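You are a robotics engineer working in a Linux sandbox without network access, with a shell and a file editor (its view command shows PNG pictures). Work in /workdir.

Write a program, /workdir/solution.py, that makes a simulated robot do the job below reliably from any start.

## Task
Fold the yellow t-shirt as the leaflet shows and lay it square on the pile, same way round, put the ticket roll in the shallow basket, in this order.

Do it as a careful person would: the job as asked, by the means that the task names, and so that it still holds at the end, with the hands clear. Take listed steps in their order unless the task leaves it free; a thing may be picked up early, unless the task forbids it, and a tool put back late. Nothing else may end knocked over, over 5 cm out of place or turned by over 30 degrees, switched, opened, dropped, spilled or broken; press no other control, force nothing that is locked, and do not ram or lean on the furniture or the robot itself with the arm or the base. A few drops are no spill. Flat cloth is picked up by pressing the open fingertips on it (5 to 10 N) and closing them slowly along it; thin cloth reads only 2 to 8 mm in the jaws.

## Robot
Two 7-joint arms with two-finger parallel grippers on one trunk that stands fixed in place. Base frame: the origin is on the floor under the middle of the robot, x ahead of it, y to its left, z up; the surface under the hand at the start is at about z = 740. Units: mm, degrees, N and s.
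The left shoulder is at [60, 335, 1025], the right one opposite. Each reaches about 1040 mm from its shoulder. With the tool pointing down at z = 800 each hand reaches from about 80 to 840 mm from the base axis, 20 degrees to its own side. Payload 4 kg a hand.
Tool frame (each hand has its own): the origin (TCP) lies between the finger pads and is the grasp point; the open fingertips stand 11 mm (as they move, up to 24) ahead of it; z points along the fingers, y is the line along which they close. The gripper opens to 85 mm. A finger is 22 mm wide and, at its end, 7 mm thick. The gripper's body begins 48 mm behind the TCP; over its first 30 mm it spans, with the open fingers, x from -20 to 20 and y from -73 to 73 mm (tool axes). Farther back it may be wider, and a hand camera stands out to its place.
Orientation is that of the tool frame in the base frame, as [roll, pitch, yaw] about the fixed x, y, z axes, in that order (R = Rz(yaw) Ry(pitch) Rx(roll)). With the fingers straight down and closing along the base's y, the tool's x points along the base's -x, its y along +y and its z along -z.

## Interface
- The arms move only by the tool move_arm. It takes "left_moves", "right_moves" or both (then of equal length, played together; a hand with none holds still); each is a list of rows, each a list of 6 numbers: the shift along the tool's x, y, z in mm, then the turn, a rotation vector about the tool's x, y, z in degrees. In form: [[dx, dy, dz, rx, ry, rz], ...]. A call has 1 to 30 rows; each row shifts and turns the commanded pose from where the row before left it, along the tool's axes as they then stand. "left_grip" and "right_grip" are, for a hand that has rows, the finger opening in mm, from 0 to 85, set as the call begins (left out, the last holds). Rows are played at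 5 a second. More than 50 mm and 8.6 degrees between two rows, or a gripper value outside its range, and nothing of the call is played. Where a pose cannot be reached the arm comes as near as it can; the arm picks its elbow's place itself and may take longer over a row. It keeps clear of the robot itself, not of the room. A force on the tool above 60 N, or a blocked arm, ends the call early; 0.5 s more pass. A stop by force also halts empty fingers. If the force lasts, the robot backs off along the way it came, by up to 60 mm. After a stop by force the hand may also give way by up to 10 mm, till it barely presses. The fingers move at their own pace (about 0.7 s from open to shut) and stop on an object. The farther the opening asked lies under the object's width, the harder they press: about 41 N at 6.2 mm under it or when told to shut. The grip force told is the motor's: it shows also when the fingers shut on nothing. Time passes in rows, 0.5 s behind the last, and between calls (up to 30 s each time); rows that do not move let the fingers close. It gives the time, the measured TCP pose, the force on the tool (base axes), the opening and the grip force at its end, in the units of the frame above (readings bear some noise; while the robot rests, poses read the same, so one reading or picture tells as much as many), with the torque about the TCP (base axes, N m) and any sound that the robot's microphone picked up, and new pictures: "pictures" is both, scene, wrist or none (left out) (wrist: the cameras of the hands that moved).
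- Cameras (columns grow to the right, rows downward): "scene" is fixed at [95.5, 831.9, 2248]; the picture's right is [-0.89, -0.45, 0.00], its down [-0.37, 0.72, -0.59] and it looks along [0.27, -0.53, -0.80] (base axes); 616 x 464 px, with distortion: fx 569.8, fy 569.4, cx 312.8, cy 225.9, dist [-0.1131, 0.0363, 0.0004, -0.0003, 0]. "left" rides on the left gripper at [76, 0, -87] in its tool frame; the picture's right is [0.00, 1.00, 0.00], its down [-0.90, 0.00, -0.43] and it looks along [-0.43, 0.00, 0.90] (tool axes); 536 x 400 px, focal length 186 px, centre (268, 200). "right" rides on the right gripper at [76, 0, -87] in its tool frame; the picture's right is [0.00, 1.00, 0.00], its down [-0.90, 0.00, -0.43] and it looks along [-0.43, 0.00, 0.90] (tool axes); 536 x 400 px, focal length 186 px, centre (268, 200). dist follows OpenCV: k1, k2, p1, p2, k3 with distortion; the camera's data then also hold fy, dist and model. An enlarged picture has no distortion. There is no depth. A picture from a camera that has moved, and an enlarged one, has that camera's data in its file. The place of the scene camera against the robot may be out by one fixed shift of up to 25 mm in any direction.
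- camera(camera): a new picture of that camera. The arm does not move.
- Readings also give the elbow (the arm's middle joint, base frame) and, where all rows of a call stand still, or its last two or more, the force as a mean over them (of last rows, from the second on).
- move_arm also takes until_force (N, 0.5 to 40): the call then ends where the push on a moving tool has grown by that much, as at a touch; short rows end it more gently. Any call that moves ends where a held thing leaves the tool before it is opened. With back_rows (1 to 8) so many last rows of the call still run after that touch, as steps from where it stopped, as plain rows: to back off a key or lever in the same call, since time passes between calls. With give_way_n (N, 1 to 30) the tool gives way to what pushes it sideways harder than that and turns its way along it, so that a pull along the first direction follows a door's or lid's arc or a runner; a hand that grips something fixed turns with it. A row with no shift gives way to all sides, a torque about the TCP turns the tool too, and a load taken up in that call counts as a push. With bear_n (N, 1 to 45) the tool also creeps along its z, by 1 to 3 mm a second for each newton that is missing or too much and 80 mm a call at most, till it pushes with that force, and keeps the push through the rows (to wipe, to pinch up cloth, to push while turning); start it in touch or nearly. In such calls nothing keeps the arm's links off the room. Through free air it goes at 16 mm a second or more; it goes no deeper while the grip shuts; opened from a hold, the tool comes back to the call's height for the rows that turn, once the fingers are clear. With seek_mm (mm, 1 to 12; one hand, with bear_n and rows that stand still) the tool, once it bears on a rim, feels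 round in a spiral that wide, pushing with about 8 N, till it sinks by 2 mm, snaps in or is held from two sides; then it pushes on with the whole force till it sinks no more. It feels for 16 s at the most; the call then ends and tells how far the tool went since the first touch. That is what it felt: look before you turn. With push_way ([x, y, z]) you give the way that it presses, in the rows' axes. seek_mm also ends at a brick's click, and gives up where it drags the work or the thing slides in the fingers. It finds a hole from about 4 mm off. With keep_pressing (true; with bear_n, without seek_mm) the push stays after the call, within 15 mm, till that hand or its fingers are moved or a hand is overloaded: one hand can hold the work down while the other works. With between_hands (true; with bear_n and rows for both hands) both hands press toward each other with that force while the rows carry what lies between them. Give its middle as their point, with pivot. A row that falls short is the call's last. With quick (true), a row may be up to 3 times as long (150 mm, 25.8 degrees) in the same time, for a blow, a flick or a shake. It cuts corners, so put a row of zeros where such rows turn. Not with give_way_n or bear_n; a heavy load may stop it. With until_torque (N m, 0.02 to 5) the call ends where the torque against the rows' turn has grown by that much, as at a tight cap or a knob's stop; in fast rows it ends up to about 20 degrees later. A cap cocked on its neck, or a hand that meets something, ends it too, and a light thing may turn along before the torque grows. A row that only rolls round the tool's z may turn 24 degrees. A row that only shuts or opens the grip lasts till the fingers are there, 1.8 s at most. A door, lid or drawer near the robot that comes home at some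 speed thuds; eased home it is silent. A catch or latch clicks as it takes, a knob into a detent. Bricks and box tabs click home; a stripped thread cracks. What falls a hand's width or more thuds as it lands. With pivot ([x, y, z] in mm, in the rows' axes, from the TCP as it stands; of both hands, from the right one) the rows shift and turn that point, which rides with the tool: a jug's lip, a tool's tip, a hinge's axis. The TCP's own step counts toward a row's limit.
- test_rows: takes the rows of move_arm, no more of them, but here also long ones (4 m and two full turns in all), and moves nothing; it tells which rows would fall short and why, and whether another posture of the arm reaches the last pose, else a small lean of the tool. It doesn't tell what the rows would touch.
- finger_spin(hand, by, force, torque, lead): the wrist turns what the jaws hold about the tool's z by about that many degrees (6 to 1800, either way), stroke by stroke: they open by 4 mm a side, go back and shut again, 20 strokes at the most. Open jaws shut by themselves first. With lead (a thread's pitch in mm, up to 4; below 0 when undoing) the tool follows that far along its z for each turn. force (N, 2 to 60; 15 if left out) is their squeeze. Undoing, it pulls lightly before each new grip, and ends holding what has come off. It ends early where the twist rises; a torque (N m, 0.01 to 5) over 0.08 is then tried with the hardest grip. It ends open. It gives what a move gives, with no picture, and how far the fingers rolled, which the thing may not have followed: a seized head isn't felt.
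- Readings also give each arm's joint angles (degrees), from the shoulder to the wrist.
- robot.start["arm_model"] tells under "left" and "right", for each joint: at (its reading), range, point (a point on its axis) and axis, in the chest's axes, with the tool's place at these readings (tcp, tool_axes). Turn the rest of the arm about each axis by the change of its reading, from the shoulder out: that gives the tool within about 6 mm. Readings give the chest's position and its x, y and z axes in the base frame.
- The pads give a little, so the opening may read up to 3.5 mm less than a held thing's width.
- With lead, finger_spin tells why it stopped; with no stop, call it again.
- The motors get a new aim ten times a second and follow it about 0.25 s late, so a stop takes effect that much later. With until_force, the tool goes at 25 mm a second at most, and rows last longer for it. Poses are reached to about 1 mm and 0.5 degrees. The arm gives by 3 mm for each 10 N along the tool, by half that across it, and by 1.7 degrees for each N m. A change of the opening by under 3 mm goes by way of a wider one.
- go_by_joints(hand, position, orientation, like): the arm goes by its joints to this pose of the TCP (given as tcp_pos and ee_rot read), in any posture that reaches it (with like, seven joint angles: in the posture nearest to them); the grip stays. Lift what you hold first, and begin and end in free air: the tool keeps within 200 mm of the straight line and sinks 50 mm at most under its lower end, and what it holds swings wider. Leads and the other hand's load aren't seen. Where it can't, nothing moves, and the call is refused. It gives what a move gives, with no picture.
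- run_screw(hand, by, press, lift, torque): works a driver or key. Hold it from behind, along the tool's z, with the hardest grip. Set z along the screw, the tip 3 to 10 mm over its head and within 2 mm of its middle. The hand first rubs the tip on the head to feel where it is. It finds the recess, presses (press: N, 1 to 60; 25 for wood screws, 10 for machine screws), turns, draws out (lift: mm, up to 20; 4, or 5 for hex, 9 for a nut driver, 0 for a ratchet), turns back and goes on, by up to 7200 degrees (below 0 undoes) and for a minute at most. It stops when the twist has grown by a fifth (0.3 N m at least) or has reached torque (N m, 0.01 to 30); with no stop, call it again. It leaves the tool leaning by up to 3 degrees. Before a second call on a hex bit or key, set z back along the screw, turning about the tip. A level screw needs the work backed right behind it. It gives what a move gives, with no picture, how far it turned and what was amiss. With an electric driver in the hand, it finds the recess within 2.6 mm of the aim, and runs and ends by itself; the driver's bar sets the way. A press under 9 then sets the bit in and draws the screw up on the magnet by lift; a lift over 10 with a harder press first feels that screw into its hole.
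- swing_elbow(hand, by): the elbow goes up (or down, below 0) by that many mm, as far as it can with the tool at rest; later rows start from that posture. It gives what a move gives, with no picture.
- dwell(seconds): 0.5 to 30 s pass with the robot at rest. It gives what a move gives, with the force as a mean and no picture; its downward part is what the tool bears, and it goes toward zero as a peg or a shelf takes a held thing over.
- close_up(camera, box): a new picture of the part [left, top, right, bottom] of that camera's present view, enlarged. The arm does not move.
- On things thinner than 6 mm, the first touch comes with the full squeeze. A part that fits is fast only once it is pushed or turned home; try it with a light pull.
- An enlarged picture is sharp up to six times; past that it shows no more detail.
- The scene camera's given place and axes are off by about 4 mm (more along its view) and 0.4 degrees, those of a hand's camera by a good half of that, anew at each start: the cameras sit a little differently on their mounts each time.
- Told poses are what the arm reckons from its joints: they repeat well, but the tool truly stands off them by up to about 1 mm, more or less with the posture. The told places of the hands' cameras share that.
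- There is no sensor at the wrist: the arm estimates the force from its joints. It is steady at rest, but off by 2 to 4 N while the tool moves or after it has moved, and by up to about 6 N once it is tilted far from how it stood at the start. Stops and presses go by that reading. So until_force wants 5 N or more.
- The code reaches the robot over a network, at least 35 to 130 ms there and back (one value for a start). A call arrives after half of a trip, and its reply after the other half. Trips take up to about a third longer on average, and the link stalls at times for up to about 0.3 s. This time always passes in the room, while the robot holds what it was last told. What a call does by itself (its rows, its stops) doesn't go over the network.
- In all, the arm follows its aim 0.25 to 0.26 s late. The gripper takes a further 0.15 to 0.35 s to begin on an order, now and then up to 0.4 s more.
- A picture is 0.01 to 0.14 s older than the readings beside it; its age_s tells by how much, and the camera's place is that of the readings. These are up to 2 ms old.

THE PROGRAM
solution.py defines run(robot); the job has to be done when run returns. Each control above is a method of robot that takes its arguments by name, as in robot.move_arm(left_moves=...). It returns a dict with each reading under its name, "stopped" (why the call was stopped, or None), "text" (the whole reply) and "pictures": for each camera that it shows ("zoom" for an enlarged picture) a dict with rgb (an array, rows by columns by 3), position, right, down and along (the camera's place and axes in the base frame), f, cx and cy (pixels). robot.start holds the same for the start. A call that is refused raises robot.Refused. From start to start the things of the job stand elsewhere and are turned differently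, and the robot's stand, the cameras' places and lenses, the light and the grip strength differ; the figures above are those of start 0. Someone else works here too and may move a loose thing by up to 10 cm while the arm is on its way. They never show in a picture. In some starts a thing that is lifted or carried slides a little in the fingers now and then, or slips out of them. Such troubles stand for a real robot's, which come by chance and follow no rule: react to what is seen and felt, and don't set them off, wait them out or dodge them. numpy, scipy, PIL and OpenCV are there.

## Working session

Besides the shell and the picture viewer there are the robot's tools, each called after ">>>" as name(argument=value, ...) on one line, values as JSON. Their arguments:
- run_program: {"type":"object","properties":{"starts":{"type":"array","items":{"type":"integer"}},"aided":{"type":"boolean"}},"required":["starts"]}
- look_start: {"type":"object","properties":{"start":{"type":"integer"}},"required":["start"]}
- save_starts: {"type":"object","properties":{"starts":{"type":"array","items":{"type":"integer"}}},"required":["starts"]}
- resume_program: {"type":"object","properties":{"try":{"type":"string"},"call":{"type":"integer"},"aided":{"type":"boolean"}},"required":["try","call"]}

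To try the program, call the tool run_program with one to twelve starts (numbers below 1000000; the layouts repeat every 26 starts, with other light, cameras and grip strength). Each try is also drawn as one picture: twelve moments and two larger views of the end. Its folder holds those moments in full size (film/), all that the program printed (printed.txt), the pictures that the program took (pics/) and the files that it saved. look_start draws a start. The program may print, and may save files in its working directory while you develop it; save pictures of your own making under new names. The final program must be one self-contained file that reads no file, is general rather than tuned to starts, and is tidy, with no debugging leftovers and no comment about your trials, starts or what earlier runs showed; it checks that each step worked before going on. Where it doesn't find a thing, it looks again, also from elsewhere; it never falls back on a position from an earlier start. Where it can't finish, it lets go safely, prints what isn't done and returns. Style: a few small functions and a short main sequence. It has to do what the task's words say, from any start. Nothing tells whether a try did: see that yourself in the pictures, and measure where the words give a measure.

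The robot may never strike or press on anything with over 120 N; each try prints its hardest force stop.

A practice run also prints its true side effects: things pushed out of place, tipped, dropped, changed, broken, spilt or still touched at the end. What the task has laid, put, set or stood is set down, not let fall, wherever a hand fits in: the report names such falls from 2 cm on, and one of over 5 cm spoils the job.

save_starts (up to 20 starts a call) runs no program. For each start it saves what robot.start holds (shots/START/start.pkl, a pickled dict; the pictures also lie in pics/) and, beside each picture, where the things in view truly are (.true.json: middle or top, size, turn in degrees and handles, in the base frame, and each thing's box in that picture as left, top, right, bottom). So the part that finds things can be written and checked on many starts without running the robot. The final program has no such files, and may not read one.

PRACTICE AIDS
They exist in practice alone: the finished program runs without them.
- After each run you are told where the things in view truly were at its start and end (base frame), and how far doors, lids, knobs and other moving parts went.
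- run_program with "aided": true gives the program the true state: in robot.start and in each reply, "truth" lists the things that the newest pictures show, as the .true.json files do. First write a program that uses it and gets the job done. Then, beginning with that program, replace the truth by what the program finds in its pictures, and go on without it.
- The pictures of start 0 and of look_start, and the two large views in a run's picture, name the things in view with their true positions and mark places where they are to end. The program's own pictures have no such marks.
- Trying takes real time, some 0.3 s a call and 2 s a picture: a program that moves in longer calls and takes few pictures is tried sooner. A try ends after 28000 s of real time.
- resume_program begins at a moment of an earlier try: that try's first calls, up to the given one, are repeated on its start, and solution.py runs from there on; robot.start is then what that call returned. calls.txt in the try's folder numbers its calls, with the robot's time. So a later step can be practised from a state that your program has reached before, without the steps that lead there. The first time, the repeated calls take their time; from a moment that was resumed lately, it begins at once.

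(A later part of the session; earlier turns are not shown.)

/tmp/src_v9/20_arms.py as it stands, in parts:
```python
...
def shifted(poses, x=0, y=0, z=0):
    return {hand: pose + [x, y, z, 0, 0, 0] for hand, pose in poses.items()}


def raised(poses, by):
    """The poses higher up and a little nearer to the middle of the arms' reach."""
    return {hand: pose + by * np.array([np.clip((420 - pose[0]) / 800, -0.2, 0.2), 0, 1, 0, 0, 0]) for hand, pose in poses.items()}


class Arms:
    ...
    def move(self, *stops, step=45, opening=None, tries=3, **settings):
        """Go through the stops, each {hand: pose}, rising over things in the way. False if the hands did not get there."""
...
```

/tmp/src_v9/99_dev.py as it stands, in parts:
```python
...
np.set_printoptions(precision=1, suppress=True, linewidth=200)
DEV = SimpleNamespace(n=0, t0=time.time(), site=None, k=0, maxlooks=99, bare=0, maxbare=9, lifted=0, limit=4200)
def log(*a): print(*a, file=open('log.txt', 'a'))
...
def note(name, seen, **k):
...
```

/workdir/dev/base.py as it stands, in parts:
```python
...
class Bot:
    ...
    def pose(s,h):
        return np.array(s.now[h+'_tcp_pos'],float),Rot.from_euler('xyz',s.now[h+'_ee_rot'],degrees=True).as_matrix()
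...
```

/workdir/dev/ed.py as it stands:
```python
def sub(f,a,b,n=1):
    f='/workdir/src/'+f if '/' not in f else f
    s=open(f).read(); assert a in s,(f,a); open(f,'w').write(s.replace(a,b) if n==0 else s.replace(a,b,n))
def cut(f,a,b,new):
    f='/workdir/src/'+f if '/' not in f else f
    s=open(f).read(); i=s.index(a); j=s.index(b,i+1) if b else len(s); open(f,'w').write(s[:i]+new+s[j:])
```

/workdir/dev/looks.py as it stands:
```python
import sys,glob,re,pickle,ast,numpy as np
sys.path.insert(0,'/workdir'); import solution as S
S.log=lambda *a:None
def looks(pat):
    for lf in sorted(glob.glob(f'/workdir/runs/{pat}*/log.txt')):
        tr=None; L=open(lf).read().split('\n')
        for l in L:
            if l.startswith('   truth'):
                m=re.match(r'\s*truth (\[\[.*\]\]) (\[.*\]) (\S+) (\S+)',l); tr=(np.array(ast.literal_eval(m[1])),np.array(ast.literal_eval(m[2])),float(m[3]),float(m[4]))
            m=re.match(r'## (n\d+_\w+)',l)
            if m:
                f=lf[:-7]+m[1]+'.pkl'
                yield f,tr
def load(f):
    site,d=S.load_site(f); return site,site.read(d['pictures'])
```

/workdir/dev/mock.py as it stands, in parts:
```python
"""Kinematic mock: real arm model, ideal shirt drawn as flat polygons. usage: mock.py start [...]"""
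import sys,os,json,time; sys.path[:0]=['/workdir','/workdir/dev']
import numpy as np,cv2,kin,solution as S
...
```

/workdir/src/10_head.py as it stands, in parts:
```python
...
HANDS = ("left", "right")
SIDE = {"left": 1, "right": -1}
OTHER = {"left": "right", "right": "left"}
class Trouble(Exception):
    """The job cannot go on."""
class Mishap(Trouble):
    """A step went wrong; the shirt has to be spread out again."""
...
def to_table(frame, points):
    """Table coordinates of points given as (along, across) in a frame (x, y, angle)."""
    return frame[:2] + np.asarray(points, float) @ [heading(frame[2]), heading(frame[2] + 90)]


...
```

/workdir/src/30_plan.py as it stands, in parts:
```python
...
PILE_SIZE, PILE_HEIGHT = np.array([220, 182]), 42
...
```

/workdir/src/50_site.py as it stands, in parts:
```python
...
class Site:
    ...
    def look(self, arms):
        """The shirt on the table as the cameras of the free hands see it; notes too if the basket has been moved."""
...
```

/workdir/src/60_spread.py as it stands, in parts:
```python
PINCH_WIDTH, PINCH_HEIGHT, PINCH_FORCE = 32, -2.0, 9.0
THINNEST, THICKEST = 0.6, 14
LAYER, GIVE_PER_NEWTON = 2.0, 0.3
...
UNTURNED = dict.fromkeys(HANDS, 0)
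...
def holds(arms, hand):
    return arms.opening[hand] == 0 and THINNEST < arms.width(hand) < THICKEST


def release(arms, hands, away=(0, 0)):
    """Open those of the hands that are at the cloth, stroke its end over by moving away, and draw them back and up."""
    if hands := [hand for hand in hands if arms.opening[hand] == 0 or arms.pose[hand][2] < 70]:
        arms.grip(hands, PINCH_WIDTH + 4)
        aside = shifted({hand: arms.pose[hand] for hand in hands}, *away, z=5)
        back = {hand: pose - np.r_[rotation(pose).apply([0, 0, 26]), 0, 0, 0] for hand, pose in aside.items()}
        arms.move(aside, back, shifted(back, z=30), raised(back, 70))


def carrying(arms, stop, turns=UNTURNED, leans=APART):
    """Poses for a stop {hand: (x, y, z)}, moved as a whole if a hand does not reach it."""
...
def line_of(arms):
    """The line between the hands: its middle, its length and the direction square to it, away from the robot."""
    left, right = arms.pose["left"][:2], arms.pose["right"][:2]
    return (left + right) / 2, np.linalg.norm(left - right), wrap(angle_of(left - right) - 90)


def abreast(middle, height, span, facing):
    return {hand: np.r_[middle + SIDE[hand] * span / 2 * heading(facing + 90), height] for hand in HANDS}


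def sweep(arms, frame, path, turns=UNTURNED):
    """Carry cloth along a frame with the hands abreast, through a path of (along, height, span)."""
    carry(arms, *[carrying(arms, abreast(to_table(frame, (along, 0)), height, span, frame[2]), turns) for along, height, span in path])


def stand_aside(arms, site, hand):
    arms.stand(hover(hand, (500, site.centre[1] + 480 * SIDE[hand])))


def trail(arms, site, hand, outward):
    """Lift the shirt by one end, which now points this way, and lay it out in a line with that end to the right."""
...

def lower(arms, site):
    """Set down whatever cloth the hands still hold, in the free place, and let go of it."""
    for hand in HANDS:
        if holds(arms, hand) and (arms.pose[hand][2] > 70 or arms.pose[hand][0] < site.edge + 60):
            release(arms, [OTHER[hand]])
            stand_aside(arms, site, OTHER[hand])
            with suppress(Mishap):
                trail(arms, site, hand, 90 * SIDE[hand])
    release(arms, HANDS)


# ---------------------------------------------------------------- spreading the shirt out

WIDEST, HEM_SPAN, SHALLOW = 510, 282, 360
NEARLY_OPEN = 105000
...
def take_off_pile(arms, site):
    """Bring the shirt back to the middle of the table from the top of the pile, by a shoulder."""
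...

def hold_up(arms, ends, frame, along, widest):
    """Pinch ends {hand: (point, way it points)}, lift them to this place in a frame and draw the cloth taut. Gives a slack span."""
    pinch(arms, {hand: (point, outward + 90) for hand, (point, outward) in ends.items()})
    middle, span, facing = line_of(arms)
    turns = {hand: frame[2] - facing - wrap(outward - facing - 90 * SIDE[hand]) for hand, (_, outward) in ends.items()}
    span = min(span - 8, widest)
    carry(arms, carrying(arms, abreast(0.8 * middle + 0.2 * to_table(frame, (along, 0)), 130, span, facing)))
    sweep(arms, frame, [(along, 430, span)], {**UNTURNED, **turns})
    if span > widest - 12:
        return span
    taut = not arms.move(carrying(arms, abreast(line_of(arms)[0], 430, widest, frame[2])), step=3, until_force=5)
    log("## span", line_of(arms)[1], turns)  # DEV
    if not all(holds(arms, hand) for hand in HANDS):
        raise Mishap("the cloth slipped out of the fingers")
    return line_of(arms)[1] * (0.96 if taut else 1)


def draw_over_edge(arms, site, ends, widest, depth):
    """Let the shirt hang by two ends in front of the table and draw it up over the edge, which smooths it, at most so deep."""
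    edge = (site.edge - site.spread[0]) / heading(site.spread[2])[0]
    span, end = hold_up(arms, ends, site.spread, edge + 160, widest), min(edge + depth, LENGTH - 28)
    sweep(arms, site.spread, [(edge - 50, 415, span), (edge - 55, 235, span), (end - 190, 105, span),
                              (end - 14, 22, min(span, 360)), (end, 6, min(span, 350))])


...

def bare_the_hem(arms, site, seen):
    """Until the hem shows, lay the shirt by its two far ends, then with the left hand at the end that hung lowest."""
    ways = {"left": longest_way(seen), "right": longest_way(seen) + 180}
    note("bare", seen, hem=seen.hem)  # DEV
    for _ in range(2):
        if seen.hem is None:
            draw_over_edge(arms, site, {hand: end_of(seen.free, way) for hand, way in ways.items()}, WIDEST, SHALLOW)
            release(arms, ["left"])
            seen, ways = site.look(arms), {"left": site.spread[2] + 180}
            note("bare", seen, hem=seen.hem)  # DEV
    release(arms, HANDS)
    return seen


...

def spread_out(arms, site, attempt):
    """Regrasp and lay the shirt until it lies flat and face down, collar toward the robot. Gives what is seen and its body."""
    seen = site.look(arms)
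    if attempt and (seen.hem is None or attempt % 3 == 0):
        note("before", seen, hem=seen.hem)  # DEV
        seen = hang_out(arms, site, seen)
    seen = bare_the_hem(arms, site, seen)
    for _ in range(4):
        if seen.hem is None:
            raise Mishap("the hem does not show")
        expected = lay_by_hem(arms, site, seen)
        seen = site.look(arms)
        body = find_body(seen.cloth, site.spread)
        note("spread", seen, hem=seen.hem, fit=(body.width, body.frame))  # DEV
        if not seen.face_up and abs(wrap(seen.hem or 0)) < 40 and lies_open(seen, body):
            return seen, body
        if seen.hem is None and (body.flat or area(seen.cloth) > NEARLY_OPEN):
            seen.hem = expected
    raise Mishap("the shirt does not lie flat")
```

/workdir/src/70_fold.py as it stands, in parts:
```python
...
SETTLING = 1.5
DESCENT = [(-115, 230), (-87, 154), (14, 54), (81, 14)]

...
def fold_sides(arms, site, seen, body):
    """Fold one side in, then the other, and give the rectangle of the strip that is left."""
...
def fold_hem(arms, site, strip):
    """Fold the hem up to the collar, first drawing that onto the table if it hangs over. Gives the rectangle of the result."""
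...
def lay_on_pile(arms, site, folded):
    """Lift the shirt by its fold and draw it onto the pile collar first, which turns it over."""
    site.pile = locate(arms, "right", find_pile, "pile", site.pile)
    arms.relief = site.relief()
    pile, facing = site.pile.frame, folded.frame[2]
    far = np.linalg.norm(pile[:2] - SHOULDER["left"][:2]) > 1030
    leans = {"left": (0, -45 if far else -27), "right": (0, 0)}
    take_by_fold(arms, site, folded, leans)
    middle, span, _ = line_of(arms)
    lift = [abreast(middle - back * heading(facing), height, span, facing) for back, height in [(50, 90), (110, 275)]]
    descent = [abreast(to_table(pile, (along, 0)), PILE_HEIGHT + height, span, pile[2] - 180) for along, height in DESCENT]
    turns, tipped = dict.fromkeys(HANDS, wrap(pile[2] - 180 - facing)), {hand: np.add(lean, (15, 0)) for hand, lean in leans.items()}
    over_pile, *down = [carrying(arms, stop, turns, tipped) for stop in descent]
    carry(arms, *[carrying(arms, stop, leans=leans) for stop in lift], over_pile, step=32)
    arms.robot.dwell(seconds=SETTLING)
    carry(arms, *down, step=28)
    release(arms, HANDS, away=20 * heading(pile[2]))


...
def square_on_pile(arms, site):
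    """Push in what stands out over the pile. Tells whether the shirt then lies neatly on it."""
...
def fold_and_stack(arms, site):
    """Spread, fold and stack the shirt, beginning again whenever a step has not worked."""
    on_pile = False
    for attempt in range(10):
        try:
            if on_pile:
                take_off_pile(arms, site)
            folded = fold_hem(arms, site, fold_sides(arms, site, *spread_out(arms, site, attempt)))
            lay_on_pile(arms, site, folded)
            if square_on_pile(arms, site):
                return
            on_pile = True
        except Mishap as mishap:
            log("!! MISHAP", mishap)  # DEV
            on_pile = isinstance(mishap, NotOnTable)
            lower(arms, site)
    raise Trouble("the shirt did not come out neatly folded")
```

```bash
cd /workdir; grep -h -B2 '^## span' runs/03[12]*/log.txt runs/027*/log.txt | grep -v -e '^--' | sed 's/\[[0-9]*|[0-9.]*\] //; s/>draw_over_edge>hold_up//; s/\[[-0-9 ]*\]\[[-0-9 ]*\]//g; s/the force on the tool.*//; s/np.float64//g; s/{.*//; s/; the comm.*//; s/  */ /g; s/\(span [0-9]*\).*/\1/; s/>sweep>carry//; s/_the_hem//; s/_by_hem//; s/stopped in //' | paste - - - | cut -c1-210
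```

```text
34 bare l F[ 2 -3 2] w3.1 r F[-1 2 1] w3.1 row 18 (left hand): 	 truth [[413, -19, 867], [486, -290, 886], [500, -377, 1165], [395, 113, 1170]] [491.0, -153.0, 1154.0] 0.18 1186.0 None	## span 486
92 bare l F[ 1 -1 0] w3.1 r F[0 1 0] w5.9 row 14 (right hand): 	 truth [[520, -357, 1131], [489, -242, 1058], [400, 99, 1166], [491, -371, 1162]] [426.0, -136.0, 1077.0] 0.18 1199.0 None	## span 460
103 bare l F[ 1 -3 0] w2.8 r F[-2 2 1] w5.9 row 11 (right hand): 	 truth [[509, -306, 1133], [460, -276, 1050], [426, 28, 977], [479, -301, 1163]] [415.0, -15.0, 1161.0] 0.18 1200.0 None	## span 324
114 bare l F[ 0 -2 0] w3.8 r F[-2 1 2] w5.9 row 20 (right hand): 	 truth [[551, -364, 1095], [489, -239, 1061], [401, 95, 1166], [494, -369, 1162]] [460.0, -106.0, 1178.0] 0.24 1201.0 None	## span 458
33 bare l F[ 0 -2 -1] w4.0 r F[ 0 2 -1] w6.8 	 truth [[448, 269, 1174], [445, 19, 1018], [448, -254, 1169], [434, 79, 957]] [429.0, -151.0, 1074.0] 0.17 1199.0 None	## span 510
44 bare l F[ 0 -2 0] w4.4 r F[0 4 0] w6.8 row 18 (left hand): 	 truth [[448, 130, 847], [445, -148, 885], [448, -210, 1170], [461, 226, 1139]] [428.0, -1.0, 1142.0] 0.14 1197.0 None	## span 421
57 lay l F[-2 0 -3] w2.1 r F[-1 -1 0] w2.1 	 truth [[449, 160, 1174], [449, -144, 1177], [438, -177, 830], [445, 154, 820]] [427.0, -19.0, 752.0] 0.13 1181.0 None	## span 282
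139 bare l F[-2 -3 -2] w3.2 r F[0 3 0] w3.6 row 17 (right hand): 	 truth [[438, -262, 1092], [469, -17, 979], [448, 241, 1179], [419, -187, 977]] [441.0, 51.0, 1011.0] 0.15 1191.0 None	## span 468
150 bare l F[-1 -3 -2] w3.2 r F[0 0 0] w3.6 row 11 (right hand): 	 truth [[416, -147, 1084], [413, -145, 890], [464, 98, 858], [432, 41, 1058]] [439.0, 175.0, 1098.0] 0.13 1191.0 None	## span 302
161 bare l F[-2 -1 -1] w4.0 r F[ 0 3 -2] w3.6 row 17 (right hand): 	 truth [[403, -235, 1093], [443, -24, 968], [448, 241, 1168], [475, -118, 1075]] [464.0, 40.0, 1029.0] 0.16 1195.0 None	## span 470
174 lay l F[ 0 0 -3] w1.5 r F[ 0 -1 0] w2.5 	 truth [[419, -111, 1202], [440, 157, 1176], [420, 132, 828], [451, -171, 872]] [459.0, -38.0, 784.0] 0.15 1207.0 None	## span 282
186 lay l F[-1 -2 -2] w2.5 r F[-1 3 0] w3.2 row 10 (right hand): 	 truth [[454, -112, 1180], [506, -122, 881], [483, 64, 789], [448, 161, 1166]] [471.0, 180.0, 1011.0] 0.14 1188.0 None	## span 309
36 bare l F[ 1 -5 0] w3.1 r F[ 0 4 -1] w6.8 row 13 (left hand): 	 truth [[445, 81, 881], [464, -199, 913], [469, -260, 1169], [432, 217, 1166]] [429.0, -58.0, 1141.0] 0.15 1199.0 None	## span 450
35 bare l F[-2 -4 -4] w2.8 r F[0 1 2] w6.9 row 16 (right hand): 	 truth [[450, 180, 1168], [451, -40, 1015], [448, -301, 1169], [470, 58, 947]] [455.0, -187.0, 1033.0] 0.14 1194.0 None	## span 476
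46 bare l F[-1 -2 -3] w2.1 r F[ 0 2 -1] w6.9 row 17 (right hand): 	 truth [[473, 31, 867], [469, -250, 932], [450, -288, 1170], [474, 161, 1165]] [472.0, -65.0, 1128.0] 0.17 1196.0 None	## span 447
159 bare l F[ 0 -2 -4] w4.4 r F[-1 3 0] w4.4 row 19 (left hand): 	 truth [[449, -332, 1170], [460, -114, 986], [444, 161, 1075], [432, -67, 981]] [443.0, 150.0, 1119.0] 0.16 1196.0 None	## span 494
36 bare l F[-1 -4 0] w4.0 r F[ 0 4 -1] w6.8 row 13 (right hand): 	 truth [[429, 250, 1169], [456, 5, 997], [463, -246, 1167], [454, 220, 1154]] [470.0, -46.0, 1133.0] 0.19 1199.0 None	## span 462
47 bare l F[ 0 -4 -1] w1.5 r F[0 4 0] w6.8 row 14 (left hand): 	 truth [[408, 136, 898], [418, 158, 1151], [456, -182, 1167], [502, -91, 795]] [463.0, -162.0, 1039.0] 0.16 1190.0 None	## span 336
60 lay l F[-1 -2 -2] w3.2 r F[ 0 2 -1] w2.9 	 truth [[435, 122, 1175], [453, -143, 1184], [394, -105, 841], [501, 108, 826]] [438.0, -34.0, 772.0] 0.14 1186.0 None	## span 281
37 bare l F[ 0 -4 -2] w3.1 r F[0 4 0] w6.5 row 14 (right hand): 	 truth [[405, 373, 865], [416, 84, 876], [384, 14, 1169], [424, 488, 1167]] [430.0, 209.0, 1148.0] 0.16 1196.0 None	## span 461
36 bare l F[ 0 -4 0] w4.8 r F[-1 3 0] w4.8 row 13 (left hand): 	 truth [[452, 71, 1176], [467, -166, 1004], [452, -442, 1166], [450, 39, 1186]] [494.0, -236.0, 1188.0] 0.19 1215.0 None	## span 484
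48 bare l F[0 0 1] w0.8 r F[ 0 -1 -1] w4.8 row 18 (left hand): 	 truth [[442, -360, 742], [360, -376, 882], [453, -383, 1165], [495, -419, 789]] [431.0, -407.0, 1026.0] 0.12 1183.0 None	## span 364
78 bare l F[-1 -4 1] w2.0 r F[-2 5 1] w4.4 row 19 (left hand): 	 truth [[492, -233, 1046], [451, 41, 1178], [430, -128, 894], [459, -415, 1125]] [465.0, -357.0, 970.0] 0.16 1189.0 None	## span 452
90 bare l F[-1 -3 0] w3.2 r F[-1 2 -1] w4.8 row 12 (left hand): 	 truth [[468, -414, 973], [477, -141, 885], [460, 31, 1165], [443, -399, 1124]] [462.0, -194.0, 1076.0] 0.15 1186.0 None	## span 426
104 lay l F[-1 -5 -1] w2.0 r F[0 3 0] w2.9 row 12 (left hand): 	 truth [[433, -292, 1146], [447, -51, 1173], [450, -71, 826], [438, -344, 808]] [469.0, -207.0, 774.0] 0.15 1189.0 None	## span 252
118 lay l F[ 0 -1 1] w0.0 r F[0 0 0] w2.9 row 18 (left hand): the held thing left the tool	 truth [[396, -296, 743], [487, -335, 831], [452, -413, 1170], [468, -366, 741]] [437.0, -472.0, 940.0] 0.12 1180.0 Non
35 bare l F[ 0 -3 0] w2.9 r F[ 0 2 -1] w7.2 row 17 (left hand): 	 truth [[516, 265, 1157], [484, 19, 997], [484, -245, 1178], [539, 76, 939]] [506.0, -153.0, 1056.0] 0.17 1199.0 None	## span 492
47 bare l F[ 0 -3 1] w2.4 r F[1 0 1] w7.2 row 12 (left hand): 	 truth [[536, 95, 854], [532, -150, 956], [486, -206, 1179], [516, 220, 1173]] [477.0, -51.0, 1125.0] 0.17 1199.0 None	## span 413
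35 bare l F[ 1 -2 -1] w4.5 r F[-1 4 1] w7.3 	 truth [[451, 250, 1177], [421, 36, 1035], [451, -267, 1170], [480, 60, 908]] [469.0, -171.0, 1027.0] 0.17 1192.0 None	## span 510
47 bare l F[ 2 0 -1] w0.0 r F[ 0 -1 0] w7.3 row 22 (left hand): the held thing left the tool	 truth [[447, -312, 748], [473, -366, 921], [452, -256, 1171], [396, -393, 799]] [467.0, -326.0, 1033.0] 0.16 1191.0 
76 bare l F[ 2 -1 -1] w4.5 r F[-1 2 0] w5.2 	 truth [[449, -282, 1174], [477, -49, 999], [470, 251, 1139], [433, -104, 906]] [451.0, 136.0, 1001.0] 0.14 1189.0 None	## span 510
88 bare l F[ 0 -2 -2] w3.1 r F[0 4 0] w4.9 row 14 (right hand): 	 truth [[449, -220, 1174], [470, -223, 918], [492, 25, 757], [451, 192, 1168]] [440.0, 134.0, 947.0] 0.14 1190.0 None	## span 383
102 lay l F[ 0 2 -1] w0.0 r F[ 0 0 -1] w1.8 row 11 (left hand): the held thing left the tool	 truth [[504, -112, 916], [456, -156, 1161], [404, -276, 834], [454, -103, 741]] [385.0, -218.0, 747.0] 0.13 1181.0 N
130 bare l F[0 2 0] w0.0 r F[-2 -1 0] w4.9 row 14 (left hand): the held thing left the tool	 truth [[435, -346, 786], [498, -297, 832], [382, -207, 1099], [427, -344, 936]] [449.0, -248.0, 1171.0] 0.14 1197.0 N
35 bare l F[ 0 -4 0] w4.0 r F[2 4 0] w6.9 row 11 (left hand): 	 truth [[531, 154, 1125], [519, -56, 954], [468, -282, 1179], [519, 169, 1167]] [451.0, -89.0, 1159.0] 0.21 1192.0 None	## span 444
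47 bare l F[ 1 -3 -1] w2.3 r F[ 1 3 -1] w6.9 row 12 (right hand): 	 truth [[499, 100, 889], [519, 118, 1154], [472, -236, 1180], [539, -108, 825]] [514.0, -113.0, 1080.0] 0.16 1193.0 None	## span 354
63 lay l F[ 1 -3 1] w3.3 r F[ 1 2 -1] w1.7 	 truth [[518, 83, 1171], [477, -206, 1176], [420, -175, 838], [572, 62, 823]] [495.0, -68.0, 757.0] 0.13 1185.0 None	## span 282
35 bare l F[ 0 -3 0] w4.5 r F[ 1 1 -2] w7.2 	 truth [[446, 291, 1177], [450, 39, 1002], [447, -241, 1180], [477, 118, 994]] [461.0, -122.0, 1078.0] 0.2 1206.0 None	## span 510
47 bare l F[ 1 -3 -1] w2.9 r F[ 0 3 -1] w7.2 row 22 (left hand): 	 truth [[479, 91, 877], [464, -107, 982], [447, -216, 1181], [447, 261, 1166]] [467.0, -12.0, 1140.0] 0.18 1198.0 None	## span 457
35 bare l F[ 1 -3 1] w3.6 r F[-1 3 -3] w6.9 row 16 (left hand): 	 truth [[478, 170, 1172], [496, -98, 1011], [514, -366, 1161], [510, -10, 932]] [511.0, -250.0, 1030.0] 0.16 1192.0 None	## span 507
47 bare l F[ 2 -3 0] w3.6 r F[ 0 1 -1] w6.9 row 18 (left hand): 	 truth [[507, 5, 862], [521, -288, 921], [515, -337, 1161], [486, 135, 1164]] [509.0, -123.0, 1116.0] 0.14 1190.0 None	## span 450
33 bare l F[ 0 -4 -2] w3.6 r F[2 4 0] w6.5 row 10 (left hand): 	 truth [[461, -34, 868], [454, -322, 889], [437, -397, 1171], [470, 87, 1175]] [488.0, -191.0, 1154.0] 0.16 1198.0	## span 471
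36 bare l F[-1 -4 0] w3.5 r F[ 0 4 -1] w4.8 	 truth [[434, 274, 1156], [461, 11, 1001], [470, -263, 1172], [433, 188, 1188]] [487.0, -63.0, 1141.0] 0.2 1190.0	## span 509
47 bare l F[-1 -4 0] w2.9 r F[0 4 0] w4.8 row 9 (left hand): 	 truth [[480, 217, 909], [446, 185, 1168], [464, -186, 1171], [490, -91, 790]] [466.0, -186.0, 1032.0] 0.13 1194.0	## span 354
35 bare l F[-2 -1 0] w3.5 r F[-2 3 -1] w4.9 row 12 (right hand): 	 truth [[550, 15, 1149], [555, -169, 998], [554, -438, 1168], [588, -5, 1124]] [569.0, -258.0, 1121.0] 0.2 1194.0	## span 486
46 bare l F[-1 -1 1] w2.0 r F[1 3 0] w4.9 row 7 (right hand): 	 truth [[525, -8, 898], [552, -4, 1169], [553, -366, 1168], [604, -290, 803]] [552.0, -353.0, 1044.0] 0.15 1193.0	## span 341
59 lay l F[0 0 0] w2.0 r F[-2 1 -1] w2.0 	 truth [[553, -41, 1167], [553, -341, 1168], [499, -301, 833], [570, -35, 817]] [558.0, -207.0, 761.0] 0.15 1178.0	## span 282
132 bare l F[ 0 -4 1] w3.2 r F[ 2 2 -2] w2.0 row 21 (right hand): 	 truth [[551, 0, 1163], [503, -231, 1027], [515, -332, 981], [612, -182, 944]] [573.0, -294.0, 914.0] 0.19 1186.0	## span 385
143 bare l F[-1 -2 0] w2.0 r F[-1 4 0] w2.0 row 12 (right hand): 	 truth [[591, -228, 909], [540, -335, 1017], [501, -229, 1063], [544, -108, 976]] [552.0, -46.0, 1156.0] 0.16 1186.0	## span 343
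154 bare l F[ 0 -4 1] w4.1 r F[-1 3 0] w2.0 row 11 (right hand): 	 truth [[539, -55, 1138], [533, -182, 1055], [608, -261, 1075], [620, -161, 988]] [595.0, -214.0, 993.0] 0.15 1189.0	## span 301
165 bare l F[ 0 -4 0] w4.1 r F[0 2 0] w3.5 row 9 (left hand): 	 truth [[533, -47, 1151], [544, -211, 1179], [610, -290, 942], [520, -207, 1041]] [552.0, -336.0, 1141.0] 0.18 1191.0	## span 320
35 bare l F[-2 -1 1] w5.9 r F[ 2 3 -2] w5.0 row 9 (right hand): 	 truth [[566, 236, 1160], [565, 11, 985], [534, -247, 1165], [588, 205, 1122]] [568.0, -51.0, 1102.0] 0.18 1190.0	## span 458
46 bare l F[-2 -2 2] w2.3 r F[ 0 2 -2] w5.0 row 9 (right hand): 	 truth [[563, 180, 877], [564, 174, 1178], [539, -188, 1164], [590, -85, 779]] [536.0, -172.0, 1017.0] 0.12 1188.0	## span 340
59 lay l F[-3 -2 2] w2.6 r F[ 1 3 -3] w2.0 	 truth [[573, 142, 1166], [547, -160, 1164], [469, -139, 836], [588, 149, 830]] [536.0, -14.0, 767.0] 0.14 1186.0	## span 282
135 bare l F[-3 -2 2] w4.0 r F[ 0 4 -2] w2.0 row 13 (right hand): 	 truth [[511, -81, 939], [528, -184, 957], [580, -124, 933], [538, 138, 1100]] [586.0, 63.0, 1039.0] 0.19 1189.0	## span 281
146 bare l F[-1 -4 2] w3.6 r F[-1 3 -1] w2.0 row 11 (right hand): 	 truth [[561, 91, 1158], [528, -8, 1077], [476, -152, 960], [609, -18, 959]] [544.0, -97.0, 924.0] 0.18 1185.0	## span 369
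157 bare l F[-2 -2 2] w3.6 r F[ 0 4 -1] w2.0 row 9 (left hand): 	 truth [[578, -76, 967], [601, -103, 1050], [516, 11, 1074], [531, 21, 972]] [561.0, 143.0, 1183.0] 0.15 1193.0	## span 297
37 bare l F[-1 -2 -1] w3.5 r F[1 2 0] w6.6 row 9 (left hand): 	 truth [[412, 501, 1095], [397, 252, 960], [377, 19, 1176], [435, 452, 1102]] [405.0, 201.0, 1111.0] 0.16 1197.0	## span 443
50 lay l F[ 0 -3 -2] w2.4 r F[0 1 1] w2.1 	 truth [[399, 415, 1175], [383, 96, 1170], [371, 94, 834], [415, 411, 822]] [367.0, 223.0, 758.0] 0.13 1183.0	## span 281
124 bare l F[-1 -2 -2] w3.5 r F[0 2 0] w3.5 row 17 (right hand): 	 truth [[381, 132, 982], [417, 180, 913], [384, 337, 1129], [397, 152, 1008]] [378.0, 320.0, 1085.0] 0.15 1188.0	## span 316
135 bare l F[ 0 -3 -1] w1.8 r F[0 4 1] w3.5 row 10 (left hand): 	 truth [[373, 185, 1009], [406, 419, 1175], [411, 231, 903], [376, 233, 1071]] [429.0, 253.0, 1049.0] 0.13 1191.0	## span 321
146 bare l F[-2 -3 -2] w2.8 r F[0 3 1] w3.5 row 17 (right hand): 	 truth [[385, 159, 1015], [435, 296, 1179], [407, 454, 1176], [368, 172, 1050]] [444.0, 238.0, 1174.0] 0.17 1222.0	## span 397
157 bare l F[ 0 -2 -1] w2.8 r F[2 3 1] w2.4 row 11 (left hand): 	 truth [[370, 34, 878], [381, 37, 1173], [408, 453, 1176], [424, 288, 755]] [355.0, 380.0, 958.0] 0.15 1182.0	## span 389
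171 lay l F[-1 -2 -1] w3.5 r F[1 3 2] w2.1 	 truth [[387, 406, 1155], [373, 107, 1172], [344, 109, 821], [367, 380, 841]] [401.0, 273.0, 765.0] 0.15 1185.0	## span 281
33 bare l F[ 1 -5 1] w4.3 r F[-2 3 -1] w7.2 row 11 (left hand): 	 truth [[425, 113, 1168], [450, -145, 1016], [463, -423, 1169], [463, -68, 958]] [468.0, -303.0, 1053.0] 0.16 1195.0	## span 503
44 bare l F[ 1 -3 1] w3.6 r F[-2 4 -2] w7.7 row 12 (right hand): 	 truth [[453, -79, 869], [488, -356, 947], [462, -395, 1170], [431, 76, 1166]] [461.0, -185.0, 1128.0] 0.16 1197.0	## span 445
```

```bash
cd /workdir; for s in 20 23 24 25; do echo == $s; f=runs/032_start$s/log.txt; n=$(grep -n 'take_by_fold>pinch>grip' $f | tail -1 | cut -d: -f1); sed -n "$n,+12p" $f | grep -v piletop | sed 's/\[[0-9]*|[0-9.]*\] [a-z_>]*//; s/, /,/g; s/\.0//g; s/  */ /g; s/array//g' | cut -c1-230 | grep -v -e GUARDX | head -9; grep '_pile area' $f | head -1 | sed 's/array//g; s/  */ /g'; done
```

```text
== 20
109 l[581 82 773][-95 -3 -33] F[1 0 6] w7.2 r[566 -52 772][-95 0 0] F[-2 0 8] w7.6 
 truth [[413,43,745],[421,-2,748],[470,-2,759],[470,114,749]] [385,16,742] 0.26 782 None
110 l[ 609 -384 1026][-89 27 -42] F[-2 0 0] w6.8 r[ 618 -522 1034][-88 15 0] F[0 1 0] w6.8 
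 truth [[603,-438,842],[613,-509,843],[615,-490,894],[612,-388,881]] [634,-486,802] 09 1036 None
 truth [[604,-434,842],[614,-507,843],[616,-488,893],[616,-386,883]] [638,-483,802] 09 1035 None
112 l[ 418 -392 822][-88 15 -30] F[1 0 2] w6.8 r[ 421 -529 821][-88 15 3] F[2 1 1] w6.8 GUARD 5
 truth [[558,-420,786],[564,-504,786],[540,-479,795],[534,-376,804]] [620,-471,778] 0.26 824 None
113 l[ 418 -392 824][-88 15 -30] F[0 1 0] w35.5 r[ 421 -529 824][-88 15 3] F[ 0 0 -1] w36 
 truth [[558,-420,786],[565,-504,786],[541,-479,794],[535,-377,804]] [621,-471,777] 0.26 823 None
## n116_pile area 38580.0 {'pile': (([ 506.5, -463.3, 181.6]), ([215. , 180.4])), 'overhang': 7, 'printed': (1836, None), 'at': ([5.6, 5. ]), 'ext': ([-111.8, -92.9, 102.5, 116.8, -92.7, -75.3, 83.8, 95.3])}
== 23
115 l[567 21 773][-94 -2 -30] F[-1 -2 7] w7.3 r[ 564 -118 772][-93 0 0] F[-1 3 9] w6.9 
 truth [[402,-6,754],[407,-70,749],[447,-95,754],[451,62,748]] [384,-52,743] 0.27 779 None
116 l[ 628 -355 1028][-90 27 -39] F[-1 -2 -3] w6.9 r[ 635 -498 1036][-90 15 0] F[0 3 0] w6.3 
 truth [[628,-400,843],[630,-464,844],[649,-461,865],[637,-334,873]] [653,-435,804] 09 1035 None
 truth [[626,-400,843],[627,-464,844],[646,-461,865],[638,-335,872]] [650,-435,804] 09 1035 None
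118 l[ 437 -356 822][-90 12 -30] F[ 1 -3 1] w6.9 r[ 439 -498 821][-90 15 0] F[1 2 2] w6.9 GUARD 4
 truth [[572,-393,788],[546,-455,791],[574,-453,795],[571,-334,779]] [634,-425,783] 0.26 823 None
119 l[ 436 -356 823][-90 12 -30] F[-2 -3 -1] w35.6 r[ 439 -498 825][-90 15 0] F[0 2 0] w35.6 
 truth [[573,-393,787],[549,-455,790],[576,-453,793],[571,-334,779]] [635,-424,783] 0.27 822 None
## n122_pile area 38504.0 {'pile': (([ 525., -434., 180.]), ([215., 177.])), 'overhang': 11, 'printed': (1796, None), 'at': ([ 6. , -0.2]), 'ext': ([-113., -93., 99., 111., -96., -80., 82., 102.])}
== 24
106 l[493 101 774][-87 2 -33] F[-1 -1 14] w8 r[502 -40 772][-88 0 0] F[2 0 8] w6.7 
 truth [[338,49,753],[355,5,746],[371,2,753],[378,111,752]] [306,29,742] 0.27 781 None
107 l[ 555 -267 1029][-90 15 -26] F[ 0 -2 0] w6.7 r[ 549 -408 1035][-90 15 5] F[1 2 0] w6.4 
 truth [[550,-291,839],[546,-365,857],[547,-362,864],[556,-256,864]] [577,-331,797] 08 1037 None
 truth [[548,-292,839],[545,-364,857],[545,-362,864],[555,-256,864]] [572,-331,797] 08 1037 None
109 l[ 360 -266 820][-90 16 -27] F[ 2 -3 4] w6.7 r[ 356 -409 821][-91 6 9] F[4 1 2] w6.4 GUARD 5
 truth [[495,-282,786],[494,-361,785],[503,-364,788],[490,-246,791]] [553,-320,770] 0.26 824 None
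110 l[ 359 -267 821][-90 16 -27] F[-1 -2 1] w36 r[ 356 -409 821][-91 6 9] F[3 0 0] w36.5 
 truth [[496,-282,785],[495,-361,785],[505,-363,787],[492,-246,791]] [554,-320,765] 0.27 819 None
## n113_pile area 39680.0 {'pile': (([ 442., -343., 180.]), ([217., 183.])), 'overhang': 22, 'printed': (1764, None), 'at': ([ -4.2, -20.7]), 'ext': ([-120., -96., 98., 110., -113., -93., 73., 87.])}
== 25
111 l[552 -32 773][-85 3 -33] F[-1 -2 6] w6.4 r[ 574 -162 772][-84 1 0] F[ 1 -1 8] w6.4 
 truth [[399,-94,763],[405,-138,762],[431,-203,748],[432,-41,753]] [367,-111,742] 0.26 784 None
112 l[ 628 -434 1022][-104 36 -48] F[ 2 -2 -2] w5.6 r[ 606 -566 1038][-104 16 0] F[ 0 -1 -2] w5.6 
 truth [[630,-478,830],[614,-542,844],[606,-583,850],[647,-443,855]] [658,-507,792] 0.1 1034 None
 truth [[625,-477,830],[608,-541,844],[602,-582,849],[643,-442,855]] [650,-505,792] 0.1 1034 None
114 l[ 445 -391 822][-104 15 -30] F[ 2 -1 3] w5.6 r[ 418 -523 821][-104 15 6] F[0 0 0] w5.6 GUARD 8
 truth [[593,-452,783],[562,-518,786],[562,-565,783],[595,-409,790]] [632,-488,768] 0.26 819 None
115 l[ 444 -391 828][-104 15 -30] F[ 1 -2 -4] w35.6 r[ 418 -523 824][-104 15 6] F[ 0 0 -2] w35.6 
 truth [[593,-452,783],[563,-518,786],[562,-565,783],[596,-409,788]] [632,-488,765] 0.28 820 None
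## n118_pile area 39032.0 {'pile': (([ 514.1, -480.8, 166. ]), ([220.7, 181.9])), 'overhang': 20, 'printed': (1836, None), 'at': ([-12.5, -17.5]), 'ext': ([-125.4, -100.7, 90. , 103.6, -111.3, -93.4, 71.1, 83.7])}
```

```bash
cd /workdir; python3 dev/rv.py 4 400 170 032_20:n104 032_23:n109 032_24:n101 032_25:n105 032_20:n116 032_23:n122 032_24:n121 032_25:n126
```

```text
(no output)
```

View /workdir/pics/m.png

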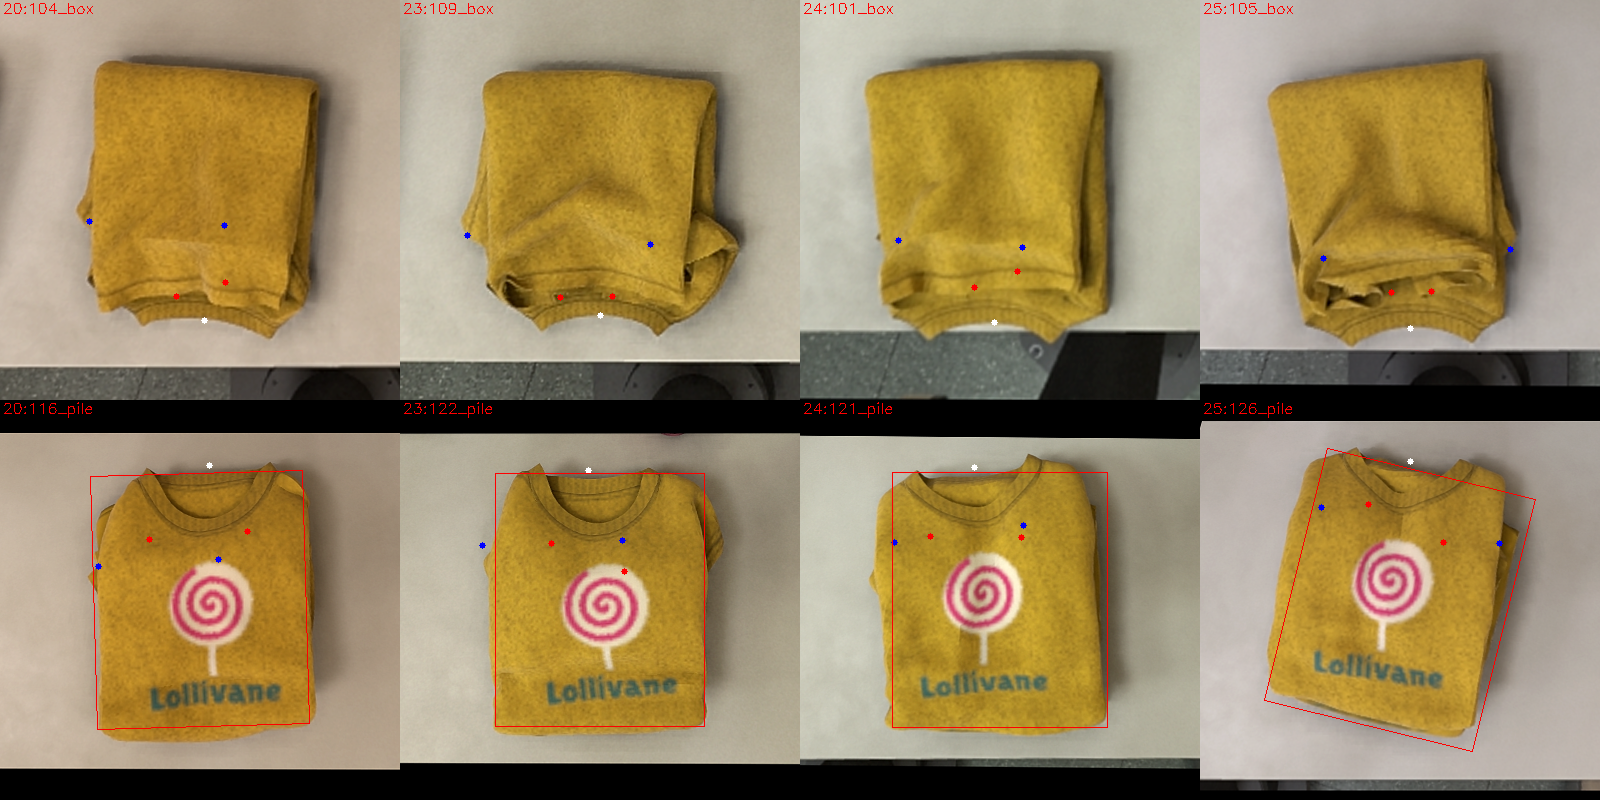

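```bash
cd /workdir; cp -r src /tmp/src_v10; cat > /tmp/e8.py <<'EOF'
import sys; sys.path.insert(0,'/workdir/dev')
from ed import *
sub('60_spread.py','THINNEST, THICKEST = 0.6, 14','THINNEST, THICKEST = 1.0, 14')
sub('60_spread.py','''        arms.move(aside, back, shifted(back, z=30), raised(back, 70))''','''        if min(pose[2] for pose in back.values()) < 250:
            arms.move(aside, back, shifted(back, z=30), raised(back, 70))''')
cut('60_spread.py','def lower(','# ---------------------------------------------------------------- spreading','''def lower(arms, site):
    """Set down whatever cloth the hands still hold, in the free place, and let go of it. Tells whether it was laid out in a line."""
    hanging = [hand for hand in HANDS if holds(arms, hand) and (arms.pose[hand][2] > 70 or arms.pose[hand][0] < site.edge + 60)]
    for hand in hanging[:1]:
        release(arms, [OTHER[hand]])
        stand_aside(arms, site, OTHER[hand])
        with suppress(Mishap):
            trail(arms, site, hand, 90 * SIDE[hand])
            return True
    release(arms, HANDS)
    return False


''')
cut('60_spread.py','def hold_up(','    """Pinch ends','''def draw_taut(arms, widest):
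    """Move the hands apart until the cloth between them just pulls."""
    def tension():
        return (arms.reply["right_ft_force"][1] - arms.reply["left_ft_force"][1]) / 2

    (middle, _, facing), slack = line_of(arms), tension()
    for _ in range(3):
        arrived = arms.move(carrying(arms, abreast(middle, HANGING, widest, facing)), step=2.5, until_force=3)
        log("## span", line_of(arms)[1], slack, tension(), arms.reply.get("left_finger_force"))  # DEV
        if not all(holds(arms, hand) for hand in HANDS):
            raise Mishap("the cloth slipped out of the fingers")
        if arrived or tension() > slack + 1.2:
            break


def hold_up(arms, ends, frame, along, widest):
''')
cut('60_spread.py','    sweep(arms, frame, [(along, 430, span)]','def draw_over_edge','''    sweep(arms, frame, [(along, HANGING, span)], {**UNTURNED, **turns})
    if span < widest - 12:
        draw_taut(arms, widest)
    return min(line_of(arms)[1] - 4, widest)


''')
sub('60_spread.py','WIDEST, HEM_SPAN, SHALLOW = 510, 282, 360','WIDEST, HEM_SPAN, SHALLOW, HANGING = 490, 284, 360, 430')
cut('60_spread.py','def spread_out(','        note("before"','''def spread_out(arms, site, in_line, stuck):
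    """Regrasp and lay the shirt until it lies flat and face down, collar toward the robot. Gives what is seen and its body."""
    seen = site.look(arms)
    if not in_line and (seen.hem is None or stuck):
''')
cut('70_fold.py','    on_pile = False\n','    raise Trouble("the shirt did not come out','''    in_line, on_pile = True, False
    for attempt in range(1, 13):
        try:
            if on_pile:
                take_off_pile(arms, site)
            seen, body = spread_out(arms, site, in_line, stuck=attempt % 4 == 0)
            folded = fold_hem(arms, site, fold_sides(arms, site, seen, body))
            lay_on_pile(arms, site, folded)
            if square_on_pile(arms, site):
                return
            in_line, on_pile = False, True
        except Mishap as mishap:
            log("!! MISHAP", mishap)  # DEV
            in_line, on_pile = lower(arms, site), isinstance(mishap, NotOnTable)
''')
sub('70_fold.py','[(-115, 230), (-87, 154), (14, 54), (81, 14)]','[(-114, 12, 230), (-86, 11, 154), (15, 4, 54), (82, 1, 14)]')
sub('70_fold.py','abreast(to_table(pile, (along, 0)), PILE_HEIGHT + height, span, pile[2] - 180) for along, height in DESCENT','abreast(to_table(pile, place), PILE_HEIGHT + height, span, pile[2] - 180) for *place, height in DESCENT')
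sub('99_dev.py','maxbare=9','maxbare=12')
EOF
python3 /tmp/e8.py && ./build.sh && (M=b python3 dev/mock.py 4 & python3 dev/mock.py 12; wait); grep -n -B3 -A3 'span' /tmp/mocklog4.txt | cut -c1-200 | head -30
```

```text
4 calls 148 time 239 gap -6 @ 76 [] spread [382.  -22.7   0. ] cpu 16
12 calls 154 time 248 gap 12 @ 92 [] spread [ 398. -190.    0.] cpu 17
29-34 [5|51.4] draw_over_edge>hold_up>carry l[587 129 894][-88   0  -9] F[0 0 0] w4 r[ 578 -229  894][85  0  9] F[0 0 0] w4  
30-35 [5|53.5] hold_up>sweep>carry l[ 553  156 1194][-90   3  -9] F[0 0 0] w4 r[ 553 -202 1194][90  3  9] F[0 0 0] w4  
31-36 [5|59.6] draw_over_edge>hold_up>draw_taut l[ 553  224 1194][-90   3  -9] F[0 0 0] w4 r[ 553 -269 1194][90  3  9] F[0 0 0] w4 force 
32:## span 485.0109549824434 0.0 0.0 None
33-37 [5|60.5] draw_over_edge>hold_up>draw_taut l[ 553  226 1194][-90   3  -9] F[0 0 0] w4 r[ 553 -271 1194][90  3  9] F[0 0 0] w4 force 
34:## span 489.9999669770402 0.0 0.0 None
35-38 [5|61.4] draw_over_edge>hold_up>draw_taut l[ 553  226 1194][-90   3  -9] F[0 0 0] w4 r[ 553 -271 1194][90  3  9] F[0 0 0] w4 force 
36:## span 489.99996699173494 0.0 0.0 None
37-39 [6|66.5] draw_over_edge>sweep>carry l[753 156 770][-90   3  -9] F[0 0 0] w4 r[ 754 -201  770][90  0  9] F[0 0 0] w4  
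38-40 [6|67.6] bare_the_hem>release>grip l[753 156 771][-90   3  -9] F[0 0 0] w36.0  
39-41 [6|69.1] spread_out>bare_the_hem>release l[737 160 871][-90   3  -9] F[0 0 0] w36.0  
--
46-49 [7|80.1] draw_over_edge>hold_up>carry l[489 -61 894][26  0 -9] F[0 0 0] w4 r[ 734 -176  894][90  3  9] F[0 0 0] w4  
47-50 [7|84.0] hold_up>sweep>carry l[ 553  115 1194][-90   3  -9] F[0 0 0] w4 r[ 553 -161 1194][90  3  9] F[0 0 0] w4  
48-51 [7|86.5] draw_over_edge>hold_up>draw_taut l[ 553  138 1194][-90   3  -9] F[0 0 0] w4 r[ 553 -183 1194][90  3  9] F[0 0 0] w4 force 
49:## span 313.06529165417527 0.0 0.0 None
50-52 [7|87.4] draw_over_edge>hold_up>draw_taut l[ 553  140 1194][-90   3  -9] F[0 0 0] w4 r[ 553 -185 1194][90  3  9] F[0 0 0] w4 force 
51:## span 317.98011263968914 0.0 0.0 None
52-53 [7|88.3] draw_over_edge>hold_up>draw_taut l[ 553  142 1194][-90   3  -9] F[0 0 0] w4 r[ 553 -188 1194][90  3  9] F[0 0 0] w4 force 
53:## span 322.8949352481013 0.0 0.0 None
54-54 [8|93.4] draw_over_edge>sweep>carry l[753 140 770][-90   3  -9] F[0 0 0] w4 r[ 754 -186  770][90  0  9] F[0 0 0] w4  
55-55 [8|94.5] bare_the_hem>release>grip l[753 140 771][-90   3  -9] F[0 0 0] w36.0  
56-56 [8|96.0] spread_out>bare_the_hem>release l[737 145 871][-90   3  -9] F[0 0 0] w36.0  
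--
65-66 [8|112.6] draw_over_edge>hold_up>carry l[461 116 894][-90   0  -9] F[0 0 0] w4 r[ 461 -162  894][-90   0   9] F[0 0 0] w4  
66-67 [9|114.7] hold_up>sweep>carry l[ 553  116 1194][-90   3  -9] F[0 0 0] w4 r[ 553 -161 1194][-90   3   9] F[0 0 0] w4  
67-68 [9|116.0] draw_over_edge>hold_up>draw_taut l[ 553  123 1194][-90   3  -9] F[0 0 0] w4 r[ 553 -168 1194][-90   3   9] F[0 0 0] w4  
68:## span 284.0 0.0 0.0 None
69-69 [9|121.3] draw_over_edge>sweep>carry l[780 121 769][-90   9  -9] F[0 0 0] w4 r[ 782 -166  770][-90   6   9] F[0 0 0] w4  
70-70 [9|122.4] lay_by_hem>release>grip l[780 121 772][-90   9  -9] F[0 0 0] w36.0 r[ 782 -166  771][-90   6   9] F[0 0 0] w36.0  
```

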